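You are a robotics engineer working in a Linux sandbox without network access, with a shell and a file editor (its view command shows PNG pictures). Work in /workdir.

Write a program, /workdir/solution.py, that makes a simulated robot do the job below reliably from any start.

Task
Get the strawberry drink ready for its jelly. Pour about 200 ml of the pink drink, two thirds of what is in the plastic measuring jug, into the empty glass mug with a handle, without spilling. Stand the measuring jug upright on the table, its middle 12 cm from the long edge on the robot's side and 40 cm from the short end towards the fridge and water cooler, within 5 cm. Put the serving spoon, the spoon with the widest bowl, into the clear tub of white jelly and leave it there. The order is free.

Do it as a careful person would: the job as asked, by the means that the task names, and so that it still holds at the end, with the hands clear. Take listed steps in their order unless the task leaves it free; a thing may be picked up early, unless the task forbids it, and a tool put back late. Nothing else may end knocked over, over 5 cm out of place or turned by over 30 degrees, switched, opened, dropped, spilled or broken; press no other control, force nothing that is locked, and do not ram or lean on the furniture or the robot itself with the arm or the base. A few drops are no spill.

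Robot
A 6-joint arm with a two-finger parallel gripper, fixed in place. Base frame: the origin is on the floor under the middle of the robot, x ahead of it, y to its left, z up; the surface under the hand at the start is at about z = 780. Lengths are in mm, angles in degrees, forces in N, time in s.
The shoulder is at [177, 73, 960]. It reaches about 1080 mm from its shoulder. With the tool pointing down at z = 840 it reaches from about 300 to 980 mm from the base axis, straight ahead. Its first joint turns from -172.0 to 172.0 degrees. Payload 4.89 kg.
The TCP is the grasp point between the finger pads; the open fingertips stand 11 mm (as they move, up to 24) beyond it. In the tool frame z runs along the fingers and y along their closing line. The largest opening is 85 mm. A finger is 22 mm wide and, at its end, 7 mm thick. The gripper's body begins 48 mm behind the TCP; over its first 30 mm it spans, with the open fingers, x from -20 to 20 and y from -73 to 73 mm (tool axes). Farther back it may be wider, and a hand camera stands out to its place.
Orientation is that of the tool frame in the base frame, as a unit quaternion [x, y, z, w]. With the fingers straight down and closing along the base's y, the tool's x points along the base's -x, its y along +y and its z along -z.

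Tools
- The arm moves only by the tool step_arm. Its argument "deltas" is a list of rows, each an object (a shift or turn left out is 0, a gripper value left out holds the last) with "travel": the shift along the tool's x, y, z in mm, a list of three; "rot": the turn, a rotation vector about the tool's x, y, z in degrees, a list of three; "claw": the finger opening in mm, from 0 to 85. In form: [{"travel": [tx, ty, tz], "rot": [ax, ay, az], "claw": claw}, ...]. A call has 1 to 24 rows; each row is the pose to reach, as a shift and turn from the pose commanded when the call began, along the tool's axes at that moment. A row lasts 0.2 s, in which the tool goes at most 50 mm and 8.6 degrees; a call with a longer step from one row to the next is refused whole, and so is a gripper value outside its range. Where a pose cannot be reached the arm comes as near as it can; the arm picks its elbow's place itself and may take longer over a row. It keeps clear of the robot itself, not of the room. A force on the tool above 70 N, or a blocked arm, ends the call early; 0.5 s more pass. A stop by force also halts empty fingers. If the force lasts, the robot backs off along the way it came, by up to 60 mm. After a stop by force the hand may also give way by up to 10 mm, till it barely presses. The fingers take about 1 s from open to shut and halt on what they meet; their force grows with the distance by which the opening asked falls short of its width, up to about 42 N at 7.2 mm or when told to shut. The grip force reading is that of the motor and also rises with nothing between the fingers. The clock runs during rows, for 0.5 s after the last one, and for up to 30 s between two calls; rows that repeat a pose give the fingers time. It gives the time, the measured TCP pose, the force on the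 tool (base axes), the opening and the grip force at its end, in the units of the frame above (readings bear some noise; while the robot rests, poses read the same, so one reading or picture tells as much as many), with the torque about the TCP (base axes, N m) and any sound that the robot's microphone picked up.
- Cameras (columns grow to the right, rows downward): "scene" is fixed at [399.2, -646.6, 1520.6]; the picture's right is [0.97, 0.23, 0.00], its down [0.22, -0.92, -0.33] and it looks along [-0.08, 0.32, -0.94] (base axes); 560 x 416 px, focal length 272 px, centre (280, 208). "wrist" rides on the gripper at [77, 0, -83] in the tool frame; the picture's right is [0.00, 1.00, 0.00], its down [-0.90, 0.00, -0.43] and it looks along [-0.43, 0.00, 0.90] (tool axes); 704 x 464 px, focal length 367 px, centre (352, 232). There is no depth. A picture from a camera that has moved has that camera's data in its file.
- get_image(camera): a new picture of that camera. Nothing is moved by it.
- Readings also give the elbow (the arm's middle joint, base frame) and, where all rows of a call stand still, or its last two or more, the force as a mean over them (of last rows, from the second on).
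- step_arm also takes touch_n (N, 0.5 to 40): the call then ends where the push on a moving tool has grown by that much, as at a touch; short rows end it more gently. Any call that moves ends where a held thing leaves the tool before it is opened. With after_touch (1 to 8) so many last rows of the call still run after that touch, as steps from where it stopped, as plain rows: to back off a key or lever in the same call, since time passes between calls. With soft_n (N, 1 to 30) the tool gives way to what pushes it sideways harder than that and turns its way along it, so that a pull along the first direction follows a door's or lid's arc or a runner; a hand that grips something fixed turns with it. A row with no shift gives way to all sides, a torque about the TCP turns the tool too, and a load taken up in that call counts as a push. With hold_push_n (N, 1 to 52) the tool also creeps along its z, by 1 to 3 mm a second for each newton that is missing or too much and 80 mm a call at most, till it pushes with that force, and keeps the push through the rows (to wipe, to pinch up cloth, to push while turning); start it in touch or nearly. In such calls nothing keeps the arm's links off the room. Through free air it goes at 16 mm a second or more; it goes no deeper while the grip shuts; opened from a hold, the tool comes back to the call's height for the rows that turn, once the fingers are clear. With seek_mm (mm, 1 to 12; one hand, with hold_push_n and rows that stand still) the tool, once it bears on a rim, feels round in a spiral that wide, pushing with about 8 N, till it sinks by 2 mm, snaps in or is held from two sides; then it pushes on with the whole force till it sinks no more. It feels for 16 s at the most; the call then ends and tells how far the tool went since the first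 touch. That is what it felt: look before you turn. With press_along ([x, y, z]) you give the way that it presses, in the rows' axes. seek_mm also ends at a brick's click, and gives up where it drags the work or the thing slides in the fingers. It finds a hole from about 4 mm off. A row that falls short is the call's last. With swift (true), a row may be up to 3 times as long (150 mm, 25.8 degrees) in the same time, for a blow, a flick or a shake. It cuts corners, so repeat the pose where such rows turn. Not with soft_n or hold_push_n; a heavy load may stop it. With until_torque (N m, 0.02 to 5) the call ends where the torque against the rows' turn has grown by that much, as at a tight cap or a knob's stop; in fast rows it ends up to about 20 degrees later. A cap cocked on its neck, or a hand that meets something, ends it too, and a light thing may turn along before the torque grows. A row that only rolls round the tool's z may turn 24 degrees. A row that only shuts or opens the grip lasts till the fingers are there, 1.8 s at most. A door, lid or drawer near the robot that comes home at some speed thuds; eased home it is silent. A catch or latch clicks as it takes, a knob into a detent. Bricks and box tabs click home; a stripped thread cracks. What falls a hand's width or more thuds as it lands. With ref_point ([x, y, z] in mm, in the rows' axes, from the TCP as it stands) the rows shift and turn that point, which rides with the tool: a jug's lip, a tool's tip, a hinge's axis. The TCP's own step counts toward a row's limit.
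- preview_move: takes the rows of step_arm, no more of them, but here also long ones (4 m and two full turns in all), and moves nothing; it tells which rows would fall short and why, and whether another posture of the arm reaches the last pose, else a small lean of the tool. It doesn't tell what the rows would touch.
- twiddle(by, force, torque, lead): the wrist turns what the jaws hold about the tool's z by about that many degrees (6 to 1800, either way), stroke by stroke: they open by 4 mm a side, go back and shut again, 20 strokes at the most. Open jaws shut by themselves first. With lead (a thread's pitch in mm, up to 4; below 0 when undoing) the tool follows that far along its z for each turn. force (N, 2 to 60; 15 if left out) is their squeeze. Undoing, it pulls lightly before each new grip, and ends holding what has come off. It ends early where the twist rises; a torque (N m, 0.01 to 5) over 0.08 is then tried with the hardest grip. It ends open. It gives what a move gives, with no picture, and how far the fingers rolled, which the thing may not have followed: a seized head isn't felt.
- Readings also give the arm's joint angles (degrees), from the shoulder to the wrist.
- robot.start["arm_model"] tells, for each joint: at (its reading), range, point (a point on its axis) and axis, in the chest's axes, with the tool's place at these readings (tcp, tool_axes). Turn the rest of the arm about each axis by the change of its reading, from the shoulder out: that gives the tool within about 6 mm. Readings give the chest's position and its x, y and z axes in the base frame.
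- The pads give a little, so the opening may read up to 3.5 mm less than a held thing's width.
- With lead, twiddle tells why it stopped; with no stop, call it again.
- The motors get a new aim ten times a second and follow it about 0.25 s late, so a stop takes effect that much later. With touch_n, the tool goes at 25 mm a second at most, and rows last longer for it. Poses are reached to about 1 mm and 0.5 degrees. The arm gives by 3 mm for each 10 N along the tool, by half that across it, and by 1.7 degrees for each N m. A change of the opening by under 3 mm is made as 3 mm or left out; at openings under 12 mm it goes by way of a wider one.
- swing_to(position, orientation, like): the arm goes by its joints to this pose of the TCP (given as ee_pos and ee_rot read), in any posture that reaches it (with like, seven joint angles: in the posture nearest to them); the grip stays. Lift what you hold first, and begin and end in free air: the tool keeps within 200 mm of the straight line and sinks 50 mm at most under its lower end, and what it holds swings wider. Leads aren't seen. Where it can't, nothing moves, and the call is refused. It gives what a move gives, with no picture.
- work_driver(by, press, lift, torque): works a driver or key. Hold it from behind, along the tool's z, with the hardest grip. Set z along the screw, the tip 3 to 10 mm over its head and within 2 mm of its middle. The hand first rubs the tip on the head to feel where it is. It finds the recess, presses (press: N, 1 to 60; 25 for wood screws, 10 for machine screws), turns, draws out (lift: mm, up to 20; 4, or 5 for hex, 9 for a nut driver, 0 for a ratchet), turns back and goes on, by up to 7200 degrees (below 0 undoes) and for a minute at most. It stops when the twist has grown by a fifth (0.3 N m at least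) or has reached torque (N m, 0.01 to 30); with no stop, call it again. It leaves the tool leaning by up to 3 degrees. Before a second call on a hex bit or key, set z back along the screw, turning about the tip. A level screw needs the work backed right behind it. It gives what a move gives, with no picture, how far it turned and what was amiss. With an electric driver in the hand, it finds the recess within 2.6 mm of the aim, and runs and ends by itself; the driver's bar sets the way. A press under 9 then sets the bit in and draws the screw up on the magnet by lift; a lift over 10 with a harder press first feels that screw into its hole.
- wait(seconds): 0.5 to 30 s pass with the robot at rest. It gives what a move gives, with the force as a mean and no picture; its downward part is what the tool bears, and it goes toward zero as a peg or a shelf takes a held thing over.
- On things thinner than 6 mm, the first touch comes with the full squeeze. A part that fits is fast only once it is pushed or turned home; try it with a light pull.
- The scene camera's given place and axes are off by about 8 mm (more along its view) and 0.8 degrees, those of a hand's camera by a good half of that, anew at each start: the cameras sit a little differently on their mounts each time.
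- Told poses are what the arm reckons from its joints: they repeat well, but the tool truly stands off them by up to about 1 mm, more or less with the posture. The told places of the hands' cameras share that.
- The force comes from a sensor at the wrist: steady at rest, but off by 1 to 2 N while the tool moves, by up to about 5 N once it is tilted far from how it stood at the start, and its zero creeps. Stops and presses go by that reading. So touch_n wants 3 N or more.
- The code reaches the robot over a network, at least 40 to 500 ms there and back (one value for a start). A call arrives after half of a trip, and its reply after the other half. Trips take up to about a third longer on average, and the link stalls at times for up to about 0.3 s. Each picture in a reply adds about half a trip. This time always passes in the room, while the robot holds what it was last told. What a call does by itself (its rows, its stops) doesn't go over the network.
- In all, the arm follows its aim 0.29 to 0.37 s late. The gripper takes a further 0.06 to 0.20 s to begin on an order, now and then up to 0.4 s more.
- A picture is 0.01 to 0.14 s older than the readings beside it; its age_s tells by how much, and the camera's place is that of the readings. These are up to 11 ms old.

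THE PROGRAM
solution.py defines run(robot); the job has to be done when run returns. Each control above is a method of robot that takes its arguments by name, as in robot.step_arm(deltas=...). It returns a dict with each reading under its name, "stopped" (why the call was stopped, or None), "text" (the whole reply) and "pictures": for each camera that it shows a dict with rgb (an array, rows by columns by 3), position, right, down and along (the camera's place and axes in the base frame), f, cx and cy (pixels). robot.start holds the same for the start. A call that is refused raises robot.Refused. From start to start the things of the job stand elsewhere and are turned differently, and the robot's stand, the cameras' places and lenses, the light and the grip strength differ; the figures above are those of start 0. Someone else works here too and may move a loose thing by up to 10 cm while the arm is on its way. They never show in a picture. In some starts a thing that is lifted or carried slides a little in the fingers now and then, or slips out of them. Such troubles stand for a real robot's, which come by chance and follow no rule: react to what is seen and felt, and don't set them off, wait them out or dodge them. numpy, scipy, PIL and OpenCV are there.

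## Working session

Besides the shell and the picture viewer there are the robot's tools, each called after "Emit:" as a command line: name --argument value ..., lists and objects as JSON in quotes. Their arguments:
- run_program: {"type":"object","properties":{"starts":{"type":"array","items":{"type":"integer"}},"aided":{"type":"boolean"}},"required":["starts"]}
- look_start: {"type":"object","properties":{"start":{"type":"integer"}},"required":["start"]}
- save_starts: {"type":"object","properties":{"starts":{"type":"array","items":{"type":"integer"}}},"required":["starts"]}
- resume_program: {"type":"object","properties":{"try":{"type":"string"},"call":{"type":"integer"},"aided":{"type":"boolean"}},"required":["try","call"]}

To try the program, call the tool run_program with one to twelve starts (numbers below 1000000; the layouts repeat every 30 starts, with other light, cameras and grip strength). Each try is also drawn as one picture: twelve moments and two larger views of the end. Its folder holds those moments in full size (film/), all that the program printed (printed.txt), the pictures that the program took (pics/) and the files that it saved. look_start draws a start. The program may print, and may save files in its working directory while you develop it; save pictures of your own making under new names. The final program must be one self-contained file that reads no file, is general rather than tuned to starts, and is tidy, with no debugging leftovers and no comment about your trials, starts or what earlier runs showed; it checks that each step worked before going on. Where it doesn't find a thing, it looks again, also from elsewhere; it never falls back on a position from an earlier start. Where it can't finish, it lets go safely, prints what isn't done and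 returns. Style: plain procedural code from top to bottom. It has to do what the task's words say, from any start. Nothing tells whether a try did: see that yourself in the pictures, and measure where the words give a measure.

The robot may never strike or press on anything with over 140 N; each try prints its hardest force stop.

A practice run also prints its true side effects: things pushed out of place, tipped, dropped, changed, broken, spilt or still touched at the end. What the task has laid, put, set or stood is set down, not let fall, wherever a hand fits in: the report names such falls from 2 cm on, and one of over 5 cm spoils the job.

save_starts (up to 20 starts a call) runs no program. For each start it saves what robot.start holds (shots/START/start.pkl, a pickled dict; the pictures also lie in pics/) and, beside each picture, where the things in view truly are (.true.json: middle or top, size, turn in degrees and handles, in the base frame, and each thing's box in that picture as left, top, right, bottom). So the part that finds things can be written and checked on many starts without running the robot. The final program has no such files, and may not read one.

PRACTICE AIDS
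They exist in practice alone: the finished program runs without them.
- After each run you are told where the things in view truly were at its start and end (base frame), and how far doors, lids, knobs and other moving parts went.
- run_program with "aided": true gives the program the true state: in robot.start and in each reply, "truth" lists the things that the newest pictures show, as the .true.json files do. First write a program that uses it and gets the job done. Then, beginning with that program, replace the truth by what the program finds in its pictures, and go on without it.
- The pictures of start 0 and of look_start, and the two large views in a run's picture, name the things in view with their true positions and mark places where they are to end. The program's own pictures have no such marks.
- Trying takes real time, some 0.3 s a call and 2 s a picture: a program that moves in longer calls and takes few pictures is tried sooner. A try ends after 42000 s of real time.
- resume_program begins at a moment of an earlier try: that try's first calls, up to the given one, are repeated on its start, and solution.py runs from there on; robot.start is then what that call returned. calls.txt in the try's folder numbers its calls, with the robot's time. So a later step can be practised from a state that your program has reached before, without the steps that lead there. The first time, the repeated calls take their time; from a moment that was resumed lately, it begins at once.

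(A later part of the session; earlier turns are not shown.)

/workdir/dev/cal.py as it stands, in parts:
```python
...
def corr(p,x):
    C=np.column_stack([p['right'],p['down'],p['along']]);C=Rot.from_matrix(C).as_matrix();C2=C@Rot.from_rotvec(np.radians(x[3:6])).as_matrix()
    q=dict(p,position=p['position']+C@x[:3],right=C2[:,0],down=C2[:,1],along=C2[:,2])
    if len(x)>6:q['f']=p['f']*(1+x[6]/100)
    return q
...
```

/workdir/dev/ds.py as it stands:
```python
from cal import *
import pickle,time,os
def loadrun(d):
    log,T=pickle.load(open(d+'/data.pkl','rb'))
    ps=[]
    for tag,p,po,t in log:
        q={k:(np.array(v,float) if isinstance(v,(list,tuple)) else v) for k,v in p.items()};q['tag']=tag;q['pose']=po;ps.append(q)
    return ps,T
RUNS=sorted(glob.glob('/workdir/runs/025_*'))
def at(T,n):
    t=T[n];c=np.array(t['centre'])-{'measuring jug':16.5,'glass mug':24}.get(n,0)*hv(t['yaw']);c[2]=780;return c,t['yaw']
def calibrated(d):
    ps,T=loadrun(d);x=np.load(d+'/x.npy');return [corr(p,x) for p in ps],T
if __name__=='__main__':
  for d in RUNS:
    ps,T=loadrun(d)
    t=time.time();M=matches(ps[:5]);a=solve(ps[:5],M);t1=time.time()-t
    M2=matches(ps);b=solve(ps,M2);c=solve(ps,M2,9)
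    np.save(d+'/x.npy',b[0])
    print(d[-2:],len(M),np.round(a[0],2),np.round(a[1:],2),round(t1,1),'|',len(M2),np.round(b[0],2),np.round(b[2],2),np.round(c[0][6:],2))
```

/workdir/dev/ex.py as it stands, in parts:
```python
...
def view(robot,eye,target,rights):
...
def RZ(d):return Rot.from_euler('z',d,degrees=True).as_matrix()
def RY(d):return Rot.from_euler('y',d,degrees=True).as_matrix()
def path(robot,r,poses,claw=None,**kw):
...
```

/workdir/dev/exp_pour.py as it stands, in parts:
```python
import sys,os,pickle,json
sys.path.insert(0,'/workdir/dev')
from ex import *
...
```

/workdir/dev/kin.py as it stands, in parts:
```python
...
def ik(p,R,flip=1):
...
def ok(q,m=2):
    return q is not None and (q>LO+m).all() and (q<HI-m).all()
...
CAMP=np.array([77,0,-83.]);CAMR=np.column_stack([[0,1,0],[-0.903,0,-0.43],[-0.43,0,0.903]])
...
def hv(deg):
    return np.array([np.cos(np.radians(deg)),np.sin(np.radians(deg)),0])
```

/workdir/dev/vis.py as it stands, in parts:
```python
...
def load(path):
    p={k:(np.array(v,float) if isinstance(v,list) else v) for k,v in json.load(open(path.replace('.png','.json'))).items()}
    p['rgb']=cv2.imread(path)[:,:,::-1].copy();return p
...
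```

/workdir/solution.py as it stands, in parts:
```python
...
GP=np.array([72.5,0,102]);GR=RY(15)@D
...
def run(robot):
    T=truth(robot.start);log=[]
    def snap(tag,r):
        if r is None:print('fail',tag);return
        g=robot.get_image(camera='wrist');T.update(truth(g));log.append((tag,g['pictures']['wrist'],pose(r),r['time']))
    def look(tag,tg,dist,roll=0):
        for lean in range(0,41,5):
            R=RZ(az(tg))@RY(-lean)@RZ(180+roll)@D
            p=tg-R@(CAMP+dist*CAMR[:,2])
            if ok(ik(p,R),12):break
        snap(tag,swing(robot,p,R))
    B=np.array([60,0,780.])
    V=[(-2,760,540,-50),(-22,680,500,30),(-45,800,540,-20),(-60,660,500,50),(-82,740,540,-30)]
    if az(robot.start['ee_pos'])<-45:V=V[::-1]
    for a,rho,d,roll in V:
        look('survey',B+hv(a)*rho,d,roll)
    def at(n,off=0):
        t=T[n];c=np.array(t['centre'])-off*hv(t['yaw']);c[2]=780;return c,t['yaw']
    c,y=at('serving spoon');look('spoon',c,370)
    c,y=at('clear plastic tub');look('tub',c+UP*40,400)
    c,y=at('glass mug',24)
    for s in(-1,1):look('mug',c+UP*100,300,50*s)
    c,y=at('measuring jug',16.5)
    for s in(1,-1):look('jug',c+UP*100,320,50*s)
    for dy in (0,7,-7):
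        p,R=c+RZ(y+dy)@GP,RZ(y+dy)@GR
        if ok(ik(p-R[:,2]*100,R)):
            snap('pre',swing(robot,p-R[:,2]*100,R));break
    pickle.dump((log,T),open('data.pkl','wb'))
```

View /workdir/view/a.png

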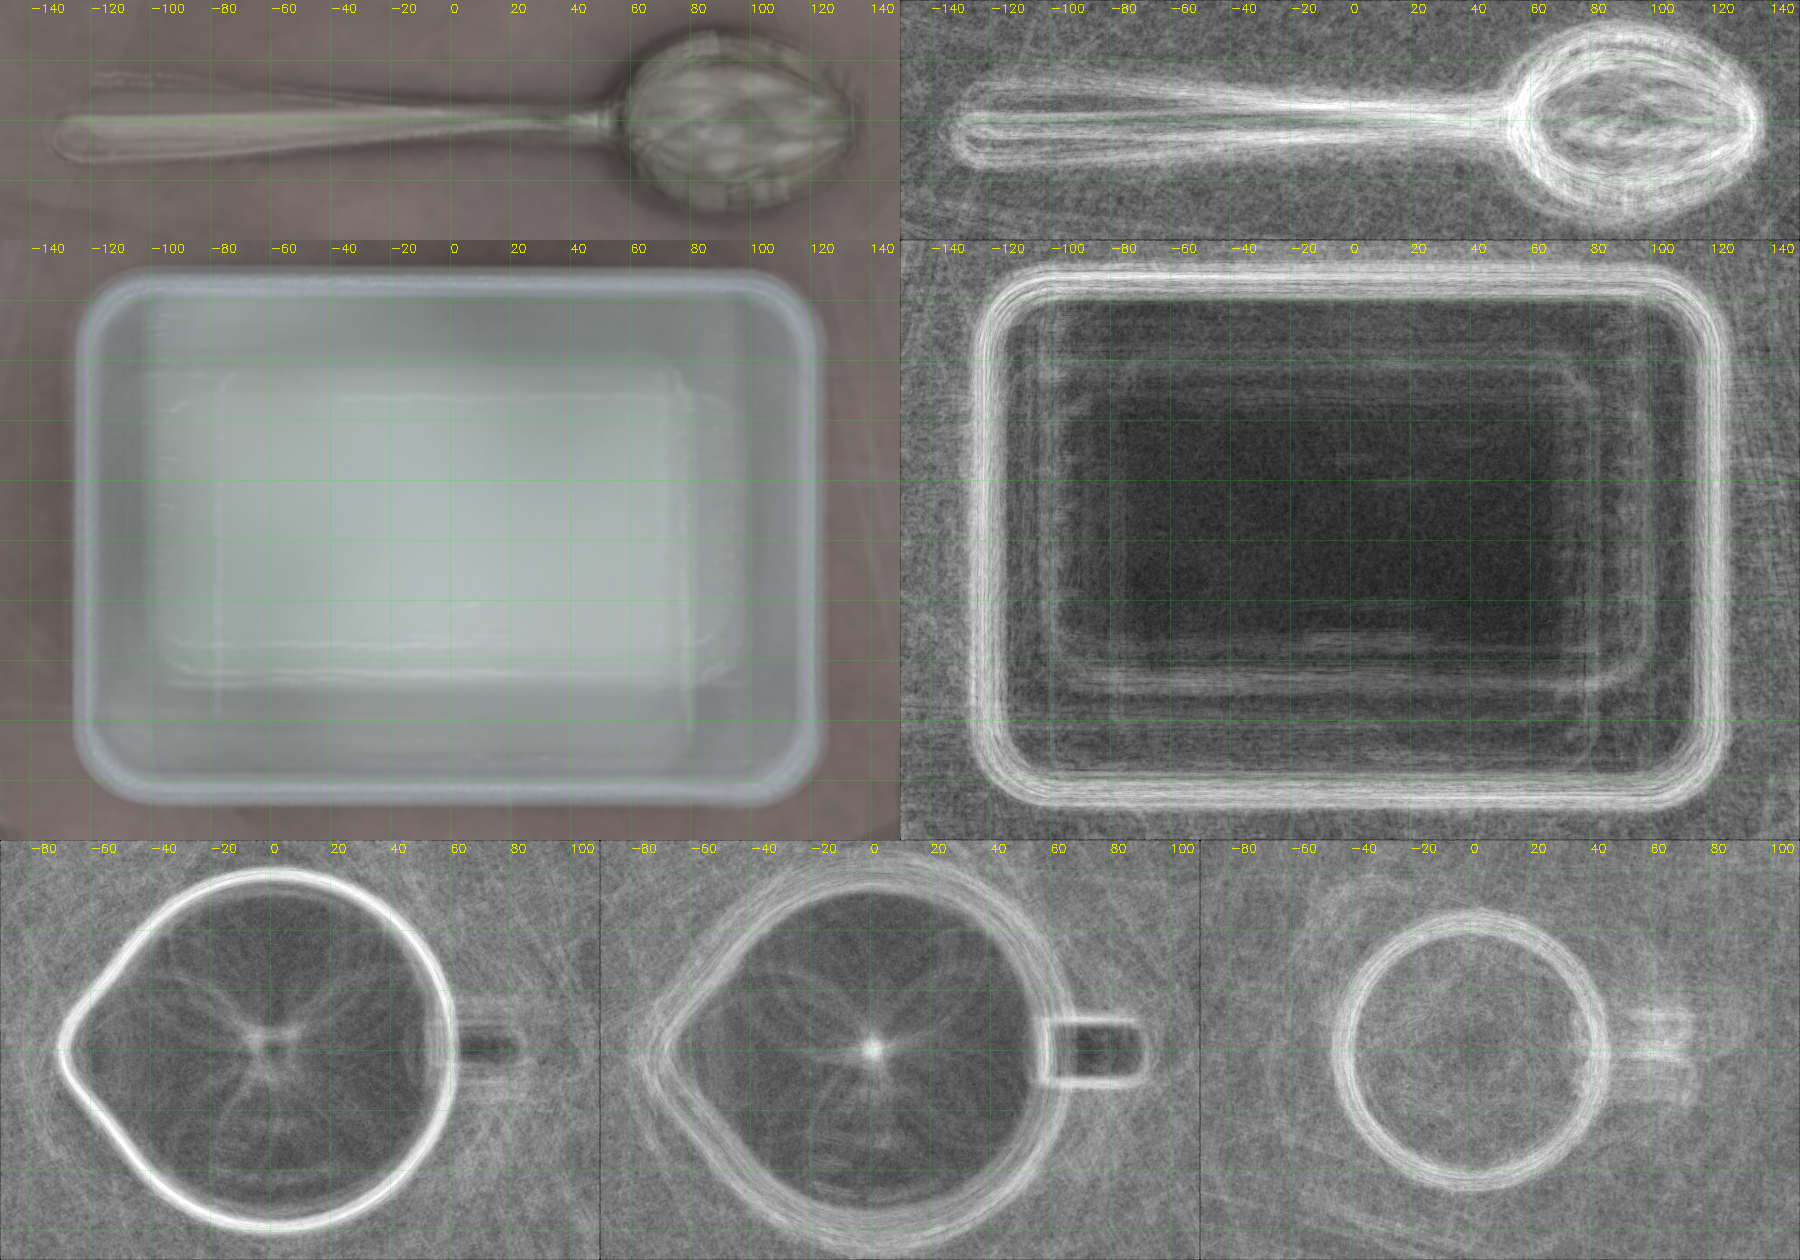

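```bash
cd /workdir && cat > dev/per.py <<'E'
import cv2
import numpy as np
from scipy.fft import fft2, ifft2
from scipy.optimize import least_squares, minimize
from scipy.spatial.transform import Rotation
from kin import *
TABLE=780.
def yawed(deg):
    return Rotation.from_euler('z', deg, degrees=True).as_matrix()
def heading(deg):
    return yawed(deg)[:,0]
def outline(*lines):
    """Points every 3 mm along polylines and their mirror images in y, with their directions."""
    points, ways = [], []
    for line in lines:
        line = np.array(line, float)
        run = np.r_[0, np.cumsum(np.linalg.norm(np.diff(line, axis=0), axis=1))]
        at = np.linspace(0, run[-1], int(run[-1] / 3) + 2)
        even = np.column_stack([np.interp(at, run, line[:, k]) for k in range(3)])
        for side in ([1, 1, 1], [1, -1, 1]):
            points.append((even[1:] + even[:-1]) / 2 * side)
            ways.append(np.diff(even, axis=0) / at[1] * side)
    return np.vstack(points), np.vstack(ways)
def arc(x, y, z, rx, ry, first, last):
    return [(x + rx * np.cos(a), y + ry * np.sin(a), z) for a in np.radians(np.linspace(first, last, 60))]
SHAPES = {
    'jug': outline(arc(0,0,144,58.5,58.5,0,135)+[(-55,22.5,144),(-67,8.5,144),(-70,0,144)], [(62,10.5,135),(86,10.5,135)],[(62,10.5,135),(86,10.5,135)],[(96,10.5,120),(96,10.5,40)]),
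    'mug': outline(arc(0,0,131,41.8,41.8,0,180)),
    'tub': outline([(121.5,0,63)]+arc(100,64,63,21.5,21.5,0,90)+arc(-100,64,63,21.5,21.5,90,180)+[(-121.5,0,63)]),
    'spoon': outline(arc(93,0,18,40,28,0,170),[(50,4.5,20),(35,4.5,21),(0,4.5,16),(-125,8.5,3),(-133,0,2)]),
}
def project(view, points):
    d = points - view['position']
    depth = np.maximum(d @ view['along'], 1e-3)
    return np.stack([view['cx'] - .5 + view['f'] * (d @ view['right']) / depth,
                     view['cy'] - .5 + view['f'] * (d @ view['down']) / depth], -1)
def sample(image, pixels):
    return cv2.remap(image, np.atleast_3d(pixels.astype(np.float32).reshape(-1,pixels.shape[-2],2)), None, cv2.INTER_LINEAR).reshape(pixels.shape[:-1]+image.shape[2:])
FING=[(0,405),(90,375),(180,290),(255,285),(255,360),(225,464),(0,464)]
def prepare(view,eps=2.,s1=.7,s2=1.0):
    free=np.ones(view['rgb'].shape[:2],np.float32)
    for f in (np.array(FING),np.array(FING)*[-1,1]+[710,0]):cv2.fillPoly(free,[f],0)
    light=cv2.GaussianBlur(np.log(view['rgb'].astype(np.float32)+20),(0,0),s1)
    gy,gx=np.gradient(light,axis=(0,1))
    t=cv2.GaussianBlur(np.dstack([(gy*gy-gx*gx).sum(2),(-2*gx*gy).sum(2),(gx*gx+gy*gy).sum(2)]),(0,0),s2)
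    view['edges']=np.dstack([t[...,:2]/(t[...,2:]+eps*np.median(t[...,2][free>0]))*free[...,None],free]).astype(np.float32)
    return view
def response(view, points, ways):
    pixels=project(view,points)
    step=project(view,points+ways)-pixels
    angle=2*np.arctan2(step[...,1],step[...,0])
    e=sample(view['edges'],pixels)
    return e[...,0]*np.cos(angle)+e[...,1]*np.sin(angle),e[...,2]
def scores(views,name,x,y,yaw):
    points,ways=SHAPES[name];turn=yawed(yaw)
    return np.array([[a.mean() for a in response(v,points@turn.T+[x,y,TABLE],ways@turn.T)] for v in views])
def match(views,name,place):
    s=scores(views,name,*place).sum(0)
    return s[0]/max(s[1],1)
def refine(views,name,place):
    fit=minimize(lambda p:-match(views,name,p),place,method='Nelder-Mead',options=dict(initial_simplex=place+np.vstack([np.zeros(3),np.diag([2,2,3])]),xatol=.1,fatol=1e-3))
    return -fit.fun,fit.x
def grid(centre,half,step,z):
    a=np.arange(-half,half,step)
    x,y=np.meshgrid(centre[0]+a,centre[1]+a)
    return np.dstack([x,y,np.full_like(x,z,float)])
def candidates(views,name,centre,radius,count=5,step=2.5):
    points,ways=SHAPES[name]
    plane=grid(centre,radius+150,step,TABLE+np.median(points[:,2]))
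    field,seen=0,0
    for v in views:
        a,free=response(v,plane,heading(0));b,_=response(v,plane,heading(45))
        field=field+a+1j*b;seen=seen+free
    spectrum=fft2((field/np.maximum(seen,1)).astype(np.complex64))
    n=len(plane);k=np.fft.fftfreq(n);spectrum*=np.exp(-2*np.pi**2*.8**2*(k[:,None]**2+k**2)).astype(np.float32)
    best=np.full((n,n),-1.);turn=np.zeros((n,n))
    for yaw in np.arange(0,{'mug':1,'tub':180}.get(name,360),4):
        p=np.round(points@yawed(yaw).T/step).astype(int);w=ways@yawed(yaw).T
        t=np.zeros((n,n),np.complex64);np.add.at(t,(p[:,1],p[:,0]),(w[:,0]+1j*w[:,1])**2/len(p))
        s=ifft2(spectrum*fft2(t).conj()).real
        turn[s>best]=yaw;best=np.maximum(best,s)
    away=lambda c:np.linalg.norm(plane[...,:2]-c[:2],axis=2)
    best[away(centre)>radius]=-1
    out=[]
    for _ in range(count):
        i=np.unravel_index(best.argmax(),best.shape)
        out.append(refine(views,name,np.r_[plane[i][:2],turn[i]]));best[away(plane[i])<25]=-1
    return sorted(out,key=lambda c:-c[0])
E
cat > /tmp/a.py <<'E'
import sys;sys.path.insert(0,'/workdir/dev')
from ds import *
import per
N={'jug':'measuring jug','mug':'glass mug','tub':'clear plastic tub','spoon':'serving spoon'}
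for d in RUNS:
    ps,T=calibrated(d);ps=[per.prepare(p) for p in ps]
    for n in N:
        c,y=at(T,N[n]);t=time.time()
        def rep(C):
            e=[np.linalg.norm(x[:2]-c[:2]) for s,x in C];i=int(np.argmin(e));s,x=C[i];per_=180 if n=='tub' else 360
            o=max([s for k,(s,x) in enumerate(C) if e[k]>12],default=0)
            return f"{'OK ' if i==0 and e[i]<5 else 'BAD'} {s:.2f}/{o:.2f} d={e[i]:.1f} y={0 if n=='mug' else (x[2]-y+per_/2)%per_-per_/2:5.1f}"
        C=per.candidates(ps[:5],n,np.array([500,-500.]),600)
        out=[rep(C),f'{time.time()-t:.1f}s n={per.scores(ps[:5],n,c[0],c[1],y)[:,1].sum():.1f}']
        V=[p for p in ps if p['tag']==n]
        for W in [[v] for v in V]+([V] if len(V)>1 else [])+([ps[-1:]] if n=='jug' else []):
            out.append(rep(per.candidates(W,n,c+[30,-40,0],150)))
        print(d[-2:],n.ljust(5),' | '.join(out))
E
python3 /tmp/a.py | sort -k2,2 -s
```

```text
30 jug   OK  0.78/0.28 d=1.9 y=  0.3 | 0.7s n=2.2 | OK  0.85/0.35 d=2.3 y= -0.3 | OK  0.74/0.23 d=2.8 y= -0.1 | OK  0.79/0.21 d=2.7 y= -0.1 | OK  0.79/0.20 d=1.3 y= -0.1
31 jug   OK  0.74/0.42 d=0.5 y=  0.5 | 1.0s n=2.0 | OK  0.83/0.38 d=1.6 y=  0.7 | OK  0.76/0.24 d=0.2 y=  0.3 | OK  0.79/0.22 d=1.0 y=  0.3 | OK  0.72/0.16 d=1.1 y=  0.9
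32 jug   OK  0.77/0.44 d=2.5 y=  1.6 | 0.7s n=1.2 | OK  0.67/0.30 d=1.6 y= -1.0 | OK  0.72/0.31 d=2.3 y=  0.0 | OK  0.68/0.19 d=1.5 y= -0.3 | OK  0.73/0.17 d=1.9 y=  0.1
33 jug   OK  0.77/0.23 d=1.7 y=  0.0 | 1.0s n=1.3 | OK  0.72/0.34 d=1.0 y= -0.1 | OK  0.62/0.19 d=0.9 y=  0.7 | OK  0.66/0.25 d=0.6 y=  0.4 | OK  0.72/0.28 d=0.7 y= -0.0
35 jug   OK  0.72/0.23 d=2.6 y= -1.4 | 0.7s n=2.0 | OK  0.74/0.24 d=1.5 y= -0.8 | OK  0.61/0.21 d=1.2 y=  0.1 | OK  0.67/0.21 d=1.2 y= -0.2 | OK  0.79/0.28 d=1.8 y= -0.4
37 jug   OK  0.69/0.30 d=2.0 y=  0.7 | 1.0s n=1.4 | OK  0.63/0.24 d=2.2 y=  0.1 | OK  0.69/0.29 d=1.6 y= -0.7 | OK  0.65/0.25 d=1.4 y= -0.6 | OK  0.76/0.32 d=2.4 y= -0.6
38 jug   OK  0.69/0.29 d=0.5 y= -0.4 | 0.8s n=2.2 | OK  0.68/0.20 d=0.4 y= -0.9 | OK  0.71/0.30 d=0.9 y=  0.2 | OK  0.68/0.23 d=0.7 y= -0.5 | OK  0.80/0.16 d=1.3 y= -0.4
40 jug   OK  0.72/0.27 d=2.1 y= -0.7 | 1.0s n=2.5 | OK  0.62/0.42 d=2.1 y= -0.0 | OK  0.69/0.30 d=2.2 y=  0.4 | OK  0.65/0.30 d=2.2 y=  0.2 | OK  0.68/0.35 d=0.2 y=  0.3
42 jug   OK  0.76/0.40 d=2.3 y=  0.3 | 1.0s n=1.9 | OK  0.78/0.33 d=2.6 y=  0.6 | OK  0.78/0.20 d=2.5 y=  0.1 | BAD 0.78/0.20 d=2.5 y=  0.2 | OK  0.80/0.29 d=2.2 y= -0.3
45 jug   OK  0.68/0.27 d=0.4 y=  0.7 | 0.7s n=2.7 | OK  0.72/0.27 d=1.4 y=  0.5 | OK  0.58/0.27 d=0.6 y= -0.0 | OK  0.65/0.22 d=0.2 y= -0.0 | OK  0.72/0.21 d=1.6 y=  0.5
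47 jug   OK  0.75/0.22 d=2.9 y= -0.4 | 1.0s n=2.5 | OK  0.59/0.21 d=2.3 y=  0.5 | OK  0.67/0.27 d=3.0 y=  0.4 | OK  0.63/0.21 d=2.7 y=  0.3 | OK  0.72/0.25 d=2.1 y=  0.0
49 jug   OK  0.66/0.24 d=0.6 y=  0.5 | 0.7s n=1.9 | OK  0.79/0.22 d=0.4 y=  0.8 | OK  0.78/0.22 d=0.7 y= -0.9 | OK  0.77/0.29 d=1.2 y= -0.5 | OK  0.73/0.20 d=2.5 y= -0.5
30 mug   OK  0.57/0.55 d=0.9 y=  0.0 | 0.4s n=2.8 | OK  0.56/0.31 d=0.8 y=  0.0 | OK  0.56/0.30 d=1.0 y=  0.0 | OK  0.56/0.34 d=0.7 y=  0.0
31 mug   OK  0.68/0.50 d=0.5 y=  0.0 | 0.5s n=2.4 | OK  0.58/0.48 d=2.2 y=  0.0 | OK  0.63/0.41 d=1.9 y=  0.0 | OK  0.60/0.24 d=2.4 y=  0.0
32 mug   OK  0.60/0.56 d=4.1 y=  0.0 | 0.3s n=1.5 | OK  0.50/0.23 d=2.1 y=  0.0 | OK  0.55/0.26 d=3.1 y=  0.0 | OK  0.51/0.22 d=1.7 y=  0.0
33 mug   OK  0.45/0.43 d=1.5 y=  0.0 | 0.5s n=1.8 | OK  0.48/0.36 d=0.2 y=  0.0 | OK  0.57/0.29 d=0.4 y=  0.0 | OK  0.53/0.27 d=0.4 y=  0.0
35 mug   OK  0.48/0.40 d=0.9 y=  0.0 | 0.3s n=1.8 | OK  0.58/0.28 d=1.7 y=  0.0 | OK  0.59/0.30 d=1.3 y=  0.0 | OK  0.59/0.33 d=1.3 y=  0.0
37 mug   BAD 0.43/0.57 d=3.7 y=  0.0 | 0.5s n=2.0 | OK  0.53/0.21 d=3.6 y=  0.0 | OK  0.58/0.37 d=2.3 y=  0.0 | OK  0.51/0.16 d=2.5 y=  0.0
38 mug   OK  0.53/0.46 d=0.8 y=  0.0 | 0.3s n=2.6 | OK  0.56/0.55 d=1.1 y=  0.0 | OK  0.59/0.50 d=1.0 y=  0.0 | OK  0.57/0.28 d=1.1 y=  0.0
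40 mug   BAD 0.54/0.54 d=1.7 y=  0.0 | 0.5s n=1.7 | OK  0.61/0.52 d=2.6 y=  0.0 | OK  0.61/0.33 d=1.9 y=  0.0 | OK  0.56/0.40 d=1.8 y=  0.0
42 mug   OK  0.47/0.42 d=3.4 y=  0.0 | 0.3s n=2.2 | OK  0.51/0.36 d=0.5 y=  0.0 | OK  0.53/0.40 d=0.3 y=  0.0 | OK  0.52/0.19 d=0.2 y=  0.0
45 mug   OK  0.54/0.48 d=1.9 y=  0.0 | 0.4s n=2.7 | OK  0.54/0.42 d=1.9 y=  0.0 | OK  0.58/0.37 d=4.2 y=  0.0 | OK  0.51/0.28 d=2.0 y=  0.0
47 mug   OK  0.50/0.49 d=1.7 y=  0.0 | 0.5s n=2.4 | OK  0.56/0.23 d=3.0 y=  0.0 | OK  0.50/0.21 d=2.7 y=  0.0 | OK  0.49/0.19 d=2.6 y=  0.0
49 mug   BAD 0.50/0.53 d=0.5 y=  0.0 | 0.4s n=2.3 | OK  0.59/0.30 d=1.8 y=  0.0 | OK  0.56/0.39 d=0.3 y=  0.0 | OK  0.57/0.20 d=1.1 y=  0.0
30 spoon BAD 0.57/0.61 d=442.6 y=144.3 | 1.0s n=2.6 | BAD 0.76/0.45 d=1.8 y= -0.3
31 spoon OK  0.74/0.64 d=0.0 y=  0.2 | 0.7s n=2.9 | OK  0.81/0.43 d=1.2 y= -0.2
32 spoon OK  0.66/0.64 d=2.6 y= -0.2 | 1.0s n=3.4 | OK  0.79/0.58 d=2.1 y=  0.2
33 spoon OK  0.72/0.56 d=2.6 y=  0.5 | 0.8s n=2.2 | OK  0.77/0.57 d=1.3 y=  1.4
35 spoon BAD 0.53/0.56 d=650.9 y=-154.6 | 0.9s n=1.1 | BAD 0.75/0.45 d=1.8 y= -1.0
37 spoon BAD 0.60/0.61 d=4.6 y=  2.3 | 1.0s n=1.6 | BAD 0.70/0.43 d=0.5 y= -1.0
38 spoon OK  0.70/0.65 d=1.6 y=  0.4 | 0.8s n=1.9 | BAD 0.72/0.57 d=5.9 y= -1.8
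40 spoon BAD 0.52/0.62 d=7.0 y=  6.7 | 0.9s n=1.4 | OK  0.84/0.47 d=1.1 y=  1.1
42 spoon OK  0.67/0.57 d=1.5 y= -0.0 | 0.7s n=2.0 | OK  0.78/0.60 d=1.2 y=  0.8
45 spoon OK  0.73/0.53 d=1.0 y= -0.3 | 1.0s n=2.8 | BAD 0.78/0.55 d=0.8 y= -0.6
47 spoon BAD 0.49/0.57 d=607.6 y=161.2 | 0.7s n=1.2 | OK  0.73/0.46 d=1.4 y= -0.3
49 spoon OK  0.68/0.61 d=2.7 y= -0.9 | 0.9s n=1.9 | BAD 0.63/0.49 d=2.5 y=  1.7
30 tub   OK  0.79/0.54 d=4.3 y= -0.7 | 0.7s n=2.7 | BAD 0.84/0.58 d=5.4 y= -0.3
31 tub   BAD 0.81/0.60 d=5.4 y= -0.4 | 0.7s n=3.0 | OK  0.87/0.55 d=4.9 y= -0.5
32 tub   OK  0.78/0.60 d=3.2 y=  0.3 | 0.6s n=2.4 | OK  0.84/0.59 d=4.1 y= -0.0
33 tub   BAD 0.80/0.62 d=5.6 y= -0.2 | 0.7s n=3.0 | BAD 0.88/0.55 d=5.3 y= -0.5
35 tub   BAD 0.78/0.60 d=7.3 y=  0.2 | 0.6s n=2.8 | BAD 0.86/0.49 d=4.1 y=  0.3
37 tub   BAD 0.81/0.62 d=5.7 y= -1.0 | 0.7s n=2.5 | OK  0.83/0.51 d=4.6 y= -0.7
38 tub   BAD 0.71/0.59 d=6.2 y= -0.0 | 0.6s n=1.6 | BAD 0.82/0.53 d=5.4 y= -0.3
40 tub   BAD 0.82/0.63 d=5.9 y= -1.0 | 0.7s n=3.0 | BAD 0.85/0.58 d=5.6 y= -0.5
42 tub   BAD 0.80/0.62 d=8.4 y= -0.4 | 0.5s n=2.3 | BAD 0.87/0.53 d=7.0 y= -0.1
45 tub   BAD 0.80/0.61 d=8.1 y=  0.1 | 0.8s n=2.1 | BAD 0.86/0.52 d=7.7 y= -0.3
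47 tub   OK  0.74/0.58 d=4.5 y= -0.2 | 0.8s n=2.4 | OK  0.85/0.51 d=4.7 y= -0.2
49 tub   OK  0.79/0.60 d=2.0 y= -0.2 | 0.6s n=2.3 | OK  0.84/0.60 d=2.6 y=  0.3
```

```bash
cd /workdir && cat > /tmp/a.py <<'E'
import sys;sys.path.insert(0,'/workdir/dev')
from ds import *
import per
N={'jug':'measuring jug','mug':'glass mug','tub':'clear plastic tub','spoon':'serving spoon'}
tiles=[]
for n in ('mug','spoon'):
  for d in RUNS:
    ps,T=calibrated(d);ps=[per.prepare(p) for p in ps[:5]]
    c,y=at(T,N[n])
    C=[(s,x) for s,x in per.candidates(ps,n,np.array([500,-500.]),600) if np.linalg.norm(x[:2]-c[:2])>12]
    s,x=C[0];S=per.scores(ps,n,*x);v=ps[S[:,0].argmax()]
    P=per.SHAPES[n][0]@RZ(x[2]).T+[x[0],x[1],780] if 0 else per.SHAPES[n][0]@per.yawed(x[2]).T+[x[0],x[1],780]
    uv=per.project(v,P);im=v['rgb'][:,:,::-1].copy()
    for u in uv[::2]:cv2.circle(im,(int(u[0]),int(u[1])),1,(0,255,0),-1)
    t=cv2.getRectSubPix(im,(240,240),tuple(map(float,uv.mean(0))));cv2.putText(t,f'{d[-2:]} {s:.2f} n={S[:,1].sum():.1f}',(3,15),0,.5,(0,255,255),1);tiles.append(t)
cv2.imwrite('view/a.png',np.vstack([np.hstack(tiles[i:i+6]) for i in range(0,24,6)]))
E
python3 /tmp/a.py
```

```text
(no output)
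```

View /workdir/view/a.png

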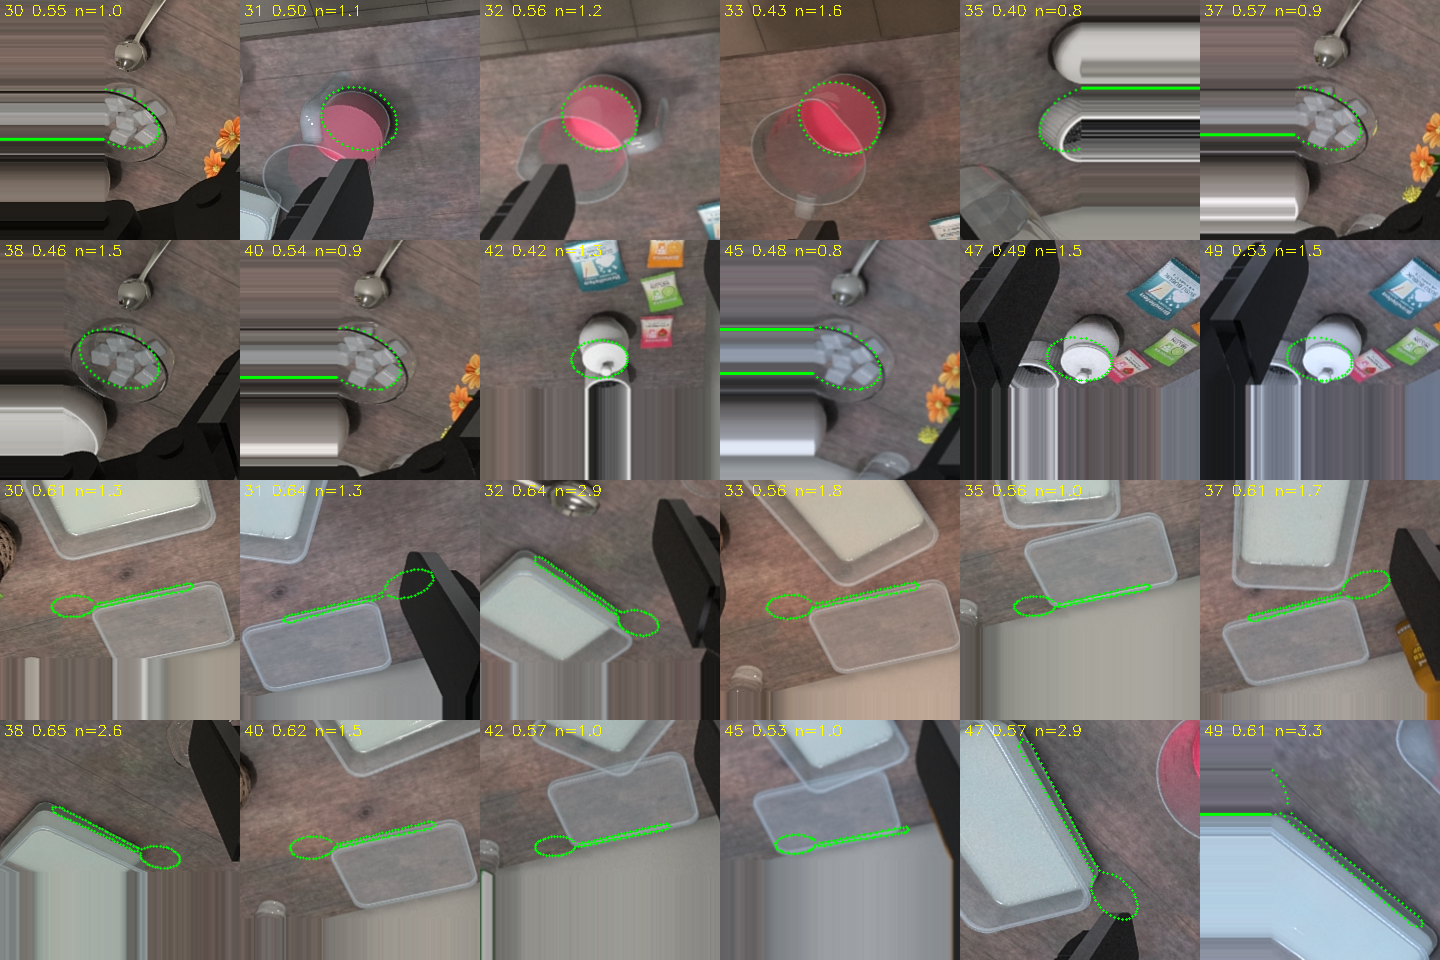

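```bash
cd /workdir && cat > /tmp/a.py <<'E'
import sys;sys.path.insert(0,'/workdir/dev')
from ds import *
import per
from per import arc,outline,response,yawed
N={'jug':'measuring jug','mug':'glass mug','tub':'clear plastic tub','spoon':'serving spoon'}
DS=[calibrated(d) for d in RUNS]
for ps,T in DS:
    for p in ps:per.prepare(p,eps=4)
def ev(n,line,tags):
    P,W=outline(line);a=b=0
    for ps,T in DS:
        c,y=at(T,N[n]);R=yawed(y)
        for p in ps:
            if p['tag'] in tags:
                r,f=response(p,P@R.T+c,W@R.T);a+=r.mean();b+=f.mean()
    return a/b
def chart(n,f,A,Z,tags):
    M=np.array([[ev(n,f(a,z),tags) for a in A] for z in Z])
    im=cv2.applyColorMap(np.clip(M[::-1]*330,0,255).astype(np.uint8),cv2.COLORMAP_JET);im=cv2.resize(im,(440,700),interpolation=cv2.INTER_NEAREST)
    for i in range(0,len(A),4):cv2.putText(im,str(A[i]),(int(i*440/len(A)),695),0,.45,(255,255,255),1)
    for i in range(0,len(Z),3):cv2.putText(im,str(Z[i]),(0,int(700-(i+.2)*700/len(Z))),0,.45,(255,255,255),1)
    i=np.unravel_index(M.argmax(),M.shape);print(n,A[i[1]],Z[i[0]],M.max())
    return im
rr=lambda d,z:[(121.5+d,0,z)]+arc(100,64,z,21.5+d,21.5+d,0,90)+arc(-100,64,z,21.5+d,21.5+d,90,180)+[(-121.5-d,0,z)]
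ims=[chart('mug',lambda r,z:arc(0,0,z,r,r,0,180),np.arange(28,50),np.arange(0,140,3),['mug']),
chart('jug',lambda r,z:arc(0,0,z,r,r,0,180),np.arange(44,64),np.arange(0,152,3),['jug','pre']),
chart('tub',rr,np.arange(-20,10),np.arange(0,74,2),['tub','survey','mug']),
chart('spoon',lambda d,z:arc(93,0,z,40+d,28+d,0,170),np.arange(-8,8),np.arange(0,30),['spoon','survey'])]
cv2.imwrite('view/a.png',np.hstack(ims))
E
python3 /tmp/a.py
```

```text
mug 43 135 0.46083836921085775
jug 59 144 0.7153807492479979
tub 3 60 0.760787763506
spoon 0 21 0.5128072648893232
```

View /workdir/view/a.png

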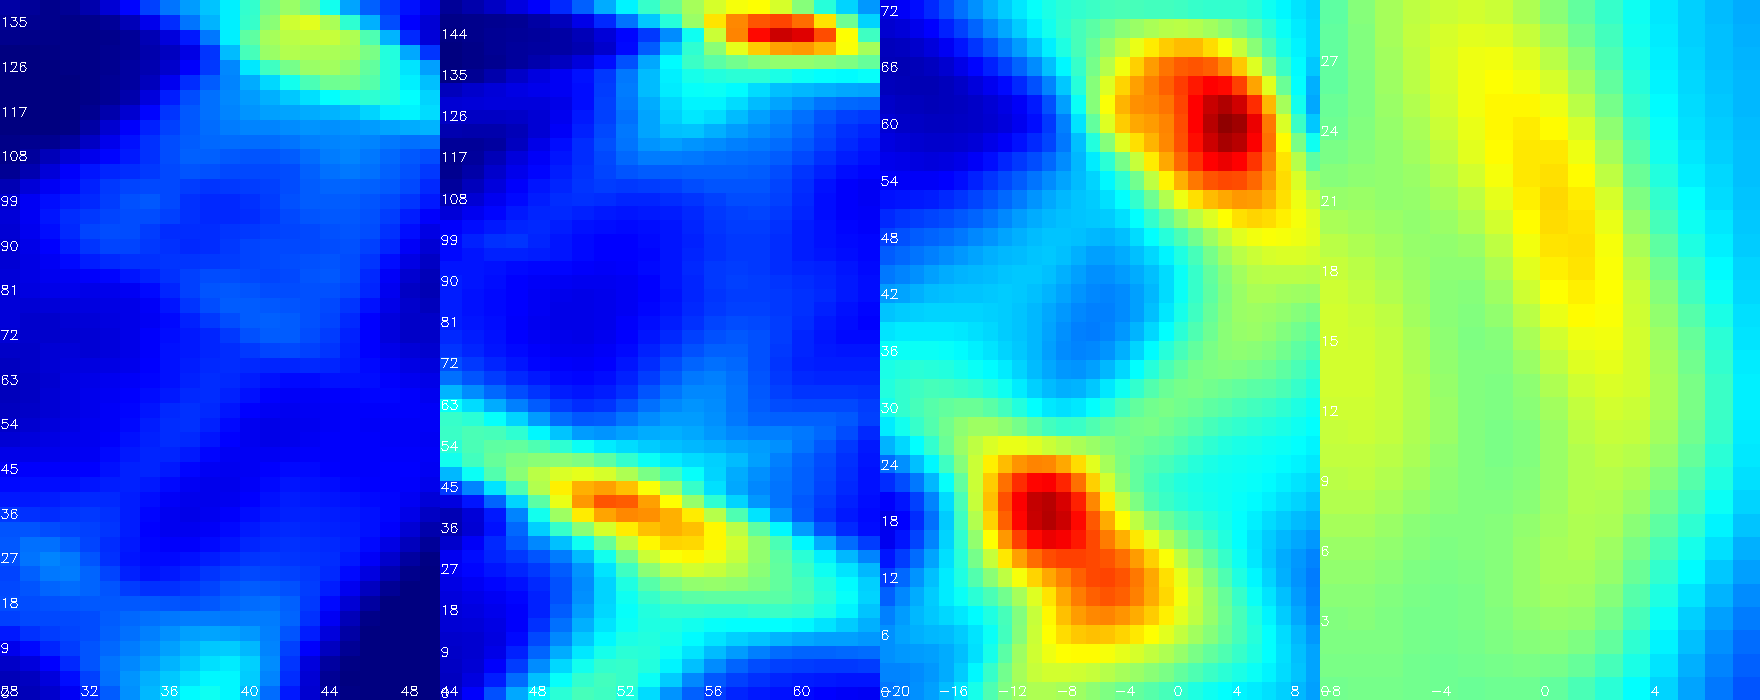

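```bash
cd /workdir && cat > /tmp/a.py <<'E'
import sys;sys.path.insert(0,'/workdir/dev')
from ds import *
from ex import *
import per,json,itertools
D=np.diag([1,-1,-1.])
def az(p):return np.degrees(np.arctan2(p[1],p[0]-60))
free=per.prepare(dict(rgb=np.random.randint(0,255,(464,704,3))))['edges']
def view(a,rho,dist,roll):
    tg=np.array([60,0,780.])+hv(a)*rho
    for lean in range(0,41,5):
        R=RZ(a)@RY(-lean)@RZ(180+roll)@D
        p=tg-R@(CAMP+dist*CAMR[:,2])
        if ok(ik(p,R),12):break
    C=R@CAMR
    return dict(position=p+R@CAMP,right=C[:,0],down=C[:,1],along=C[:,2],f=367.2,cx=352,cy=232,edges=free,lean=lean,p=p)
N={'jug':'measuring jug','mug':'glass mug','tub':'clear plastic tub','spoon':'serving spoon'}
PT={n:[] for n in list(N)+['corner']}
rng=np.random.default_rng(0)
for s in range(20):
    T={}
    for c in ('scene','wrist'):
        for t in json.load(open(f'shots/{s}/pics/000_{c}.true.json'))['things']:T[t['name']]=t
    for n in N:
        for k in range(3):
            c,y=at(T,N[n]);PT[n].append(per.SHAPES[n][0][::6]@RZ(y).T+c+np.r_[rng.uniform(-50,50,2),0])
    if 'table front strip' in T:
        c=np.array(T['table front strip']['top'])-760*hv(-135)-120*hv(-45);PT['corner'].append(np.array([c+hv(-45)*k for k in range(0,250,25)]))
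PT={n:np.array(v) for n,v in PT.items()}
res=[]
for rho,d,roll,a0,a1,drho,k in itertools.product((700,760,820),(560,620),(-40,-25,25,40),(5,-5),(-85,-95),(0,60),(6,)):
    V=[view(a,rho+drho*(i%2),d,roll*(-1)**i) for i,a in enumerate(np.linspace(a0,a1,k))]
    cov={n:sum(per.sample(free,per.project(v,P))[...,2].mean(1) for v in V) for n,P in PT.items()}
    res.append((min(np.percentile(cov[n],5) for n in N),rho,d,roll,a0,a1,drho,{n:(round(float(c.min()),1),round(float(c.mean()),1)) for n,c in cov.items()},[v['lean'] for v in V],round(V[0]['p'][2])))
for r in sorted(res,key=lambda r:-r[0])[:10]:print(r)
E
python3 /tmp/a.py
```

```text
(np.float32(2.5687025), 700, 620, -25, 5, -95, 0, {'jug': (2.8, 3.4), 'mug': (2.2, 3.4), 'tub': (2.8, 3.6), 'spoon': (2.2, 3.4), 'corner': (1.2, 1.6)}, [0, 0, 0, 0, 0, 0], 1257)
(np.float32(2.354343), 700, 620, -25, -5, -85, 0, {'jug': (2.7, 3.7), 'mug': (3.9, 4.6), 'tub': (3.1, 4.5), 'spoon': (2.1, 3.4), 'corner': (0.5, 0.9)}, [0, 0, 0, 0, 0, 0], 1257)
(np.float32(2.277577), 700, 620, -40, 5, -95, 0, {'jug': (2.2, 3.0), 'mug': (2.0, 3.2), 'tub': (2.2, 3.4), 'spoon': (1.8, 3.3), 'corner': (1.6, 2.2)}, [0, 0, 0, 0, 0, 0], 1257)
(np.float32(2.2633333), 700, 620, -40, 5, -95, 60, {'jug': (2.2, 3.0), 'mug': (2.0, 2.8), 'tub': (2.3, 3.4), 'spoon': (1.7, 3.2), 'corner': (1.4, 1.8)}, [0, 0, 0, 0, 0, 0], 1257)
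(np.float32(2.25), 760, 620, 40, -5, -85, 0, {'jug': (2.2, 3.0), 'mug': (2.1, 3.5), 'tub': (2.4, 2.8), 'spoon': (2.2, 3.0), 'corner': (2.2, 2.4)}, [0, 0, 0, 0, 0, 0], 1257)
(np.float32(2.2458334), 700, 620, -40, -5, -85, 0, {'jug': (2.1, 3.3), 'mug': (2.9, 4.6), 'tub': (2.8, 3.9), 'spoon': (1.7, 3.2), 'corner': (1.4, 1.6)}, [0, 0, 0, 0, 0, 0], 1257)
(np.float32(2.2303495), 700, 620, 40, -5, -85, 60, {'jug': (2.0, 3.0), 'mug': (2.4, 3.5), 'tub': (2.2, 2.8), 'spoon': (2.2, 3.1), 'corner': (2.0, 2.2)}, [0, 0, 0, 0, 0, 0], 1257)
(np.float32(2.2194445), 760, 620, -25, -5, -95, 0, {'jug': (2.1, 3.1), 'mug': (2.0, 3.2), 'tub': (2.1, 3.7), 'spoon': (2.6, 3.5), 'corner': (1.0, 1.3)}, [0, 0, 0, 0, 0, 0], 1257)
(np.float32(2.180682), 700, 620, 40, 5, -85, 60, {'jug': (2.1, 3.1), 'mug': (2.0, 3.2), 'tub': (1.8, 2.7), 'spoon': (2.3, 2.9), 'corner': (1.6, 1.8)}, [0, 0, 0, 0, 0, 0], 1257)
(np.float32(2.1702437), 700, 620, -25, -5, -95, 0, {'jug': (2.2, 3.3), 'mug': (2.8, 3.9), 'tub': (2.0, 3.8), 'spoon': (2.8, 3.7), 'corner': (0.6, 0.9)}, [0, 0, 0, 0, 0, 0], 1257)
```

```bash
cd /workdir && cat > /tmp/a.py <<'E'
import sys;sys.path.insert(0,'/workdir/dev')
from ds import *
from ex import RY
import per
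from per import arc,outline,response,project,sample
D=np.diag([1,-1,-1.]);GP=np.array([72.5,0,102]);GR=RY(15)@D
X=np.array([-1.79,-2.02,-4.16,-0.18,-0.57,0.2])
p0=load('start0/pics/000_wrist.png');R0=Rot.from_quat([0,1,0,0]).as_matrix();C0=R0.T@np.column_stack([p0['right'],p0['down'],p0['along']]);P0=R0.T@(p0['position']-[421.3,-327.6,1148.2]);print(C0,P0)
def frame(p,sag,slide=0):
    R=np.column_stack([p['right'],p['down'],p['along']])@C0.T;t=p['position']-R@P0
    J=R@GR.T@RY(-sag);return J,t-J@(GP+[0,0,slide])
BOT=outline(arc(0,0,1,51.5,51.5,15,70))
TIP=outline(arc(95.3,0,31.5,6,10,0,70),)
def fit(p,v,M):
    S=np.arange(-8,8,.1);s=[]
    for a in S:
        J,o=frame(p,a);s.append(response(v,M[0]@J.T+o,M[1]@J.T)[0].mean())
    return S[np.argmax(s)],max(s)
G=np.mgrid[-60:60:2,-60:60:2,4:145:2].reshape(3,-1).T+[1,1,0];G=G[np.hypot(G[:,0],G[:,1])<49.6+G[:,2]*.055]
tiles=[]
for f in sorted(glob.glob('runs/011_start0/pics/*wrist.png'))[2:-1]+sorted(glob.glob('runs/017_start0/pics/*wrist.png'))[1:]+sorted(glob.glob('runs/02[01]_start0/pics/*wrist.png'))+sorted(glob.glob('runs/01[56]_start0/pics/*wrist.png'))[1::2]:
    p=load(f);v=per.prepare(corr(p,X))
    a,s=fit(p,v,BOT);a2,s2=fit(p,v,TIP);J,o=frame(p,a)
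    xs=np.arange(-35,45,.5);P=np.array([[[x,y,3] for y in(-30,-26,-22,22,26,30)] for x in xs])
    c=sample(v['rgb'].astype(np.float32),project(v,P@J.T+o));pk=np.log((c[...,0]+10)/(c[...,1]+10)).mean(1)
    d=pk[:-6]-pk[6:];k=d.argmax();xe=xs[k+3]
    V=((G@J[2])<J[2]@[xe,0,3]).sum()*.008
    tilt=np.degrees(np.arccos(J[2,2]))
    print(f[5:],f'sag {a:.1f} {s:.2f} tip {a2:.1f} {s2:.2f} tilt {tilt:.1f} xe {xe} d {d[k]:.2f} V {V:.0f}')
    im=v['rgb'][:,:,::-1].copy()[140:340,250:470];im=cv2.resize(im,None,fx=1.4,fy=1.4)
    for u in project(v,np.vstack([BOT[0],TIP[0],P[k+3]])@J.T+o):cv2.circle(im,(int((u[0]+.5-250)*1.4),int((u[1]+.5-140)*1.4)),1,(0,255,0),-1)
    tiles.append(im)
cv2.imwrite('view/a.png',np.vstack([np.hstack(tiles[i:i+6]) for i in (0,6)]))
for t in range(54,80,2):
    J=RY(-t);print(t,round(((G@J[2])<J[2]@[-69,0,145]).sum()*.008),end='; ')
E
python3 /tmp/a.py
```

```text
[[ 1.300e-03 -9.023e-01 -4.310e-01]
 [ 1.000e+00  1.400e-03  0.000e+00]
 [ 6.000e-04 -4.310e-01  9.023e-01]] [ 75.8  -0.3 -82.7]
011_start0/pics/037_wrist.png sag -2.7 0.79 tip -6.4 0.86 tilt 52.4 xe 25.0 d 0.21 V 301
011_start0/pics/063_wrist.png sag -2.9 0.78 tip -6.8 0.82 tilt 63.2 xe 3.0 d 0.14 V 216
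011_start0/pics/074_wrist.png sag -3.0 0.78 tip -6.8 0.89 tilt 66.8 xe -5.5 d 0.13 V 170
011_start0/pics/081_wrist.png sag -3.1 0.77 tip -7.0 0.84 tilt 52.3 xe 9.0 d 0.16 V 172
011_start0/pics/088_wrist.png sag -3.1 0.78 tip -6.9 0.87 tilt 66.7 xe -7.0 d 0.12 V 156
011_start0/pics/104_wrist.png sag -3.3 0.79 tip -7.3 0.87 tilt 73.0 xe -20.0 d 0.03 V 98
011_start0/pics/110_wrist.png sag -3.5 0.77 tip -7.5 0.84 tilt 51.8 xe -3.5 d 0.13 V 96
011_start0/pics/117_wrist.png sag -3.5 0.79 tip -7.4 0.85 tilt 72.4 xe -19.5 d 0.03 V 97
011_start0/pics/128_wrist.png sag -3.6 0.78 tip -7.7 0.85 tilt 51.6 xe -8.0 d 0.13 V 75
017_start0/pics/007_wrist.png sag -2.8 0.82 tip -6.2 0.98 tilt 3.1 xe 40.5 d 0.17 V 0
017_start0/pics/010_wrist.png sag -4.5 0.84 tip -6.0 0.97 tilt 4.5 xe 43.0 d 0.11 V 0
020_start0/pics/016_wrist.png sag -3.0 0.57 tip -5.9 0.45 tilt 50.7 xe 27.5 d 0.12 V 303
020_start0/pics/020_wrist.png sag -3.0 0.53 tip -5.9 0.60 tilt 51.3 xe 2.0 d 0.08 V 123
021_start0/pics/016_wrist.png sag -3.1 0.55 tip -5.9 0.45 tilt 50.7 xe 27.5 d 0.10 V 302
021_start0/pics/020_wrist.png sag -3.0 0.55 tip -5.9 0.64 tilt 51.3 xe 2.0 d 0.08 V 123
015_start0/pics/023_wrist.png sag -6.4 0.53 tip -8.0 0.02 tilt 47.2 xe 7.5 d 0.11 V 133
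016_start0/pics/027_wrist.png sag -6.9 0.53 tip -4.8 0.03 tilt 47.6 xe 4.0 d 0.11 V 116
54 415; 56 367; 58 321; 60 277; 62 235; 64 196; 66 161; 68 128; 70 98; 72 71; 74 48; 76 29; 78 13; 
```

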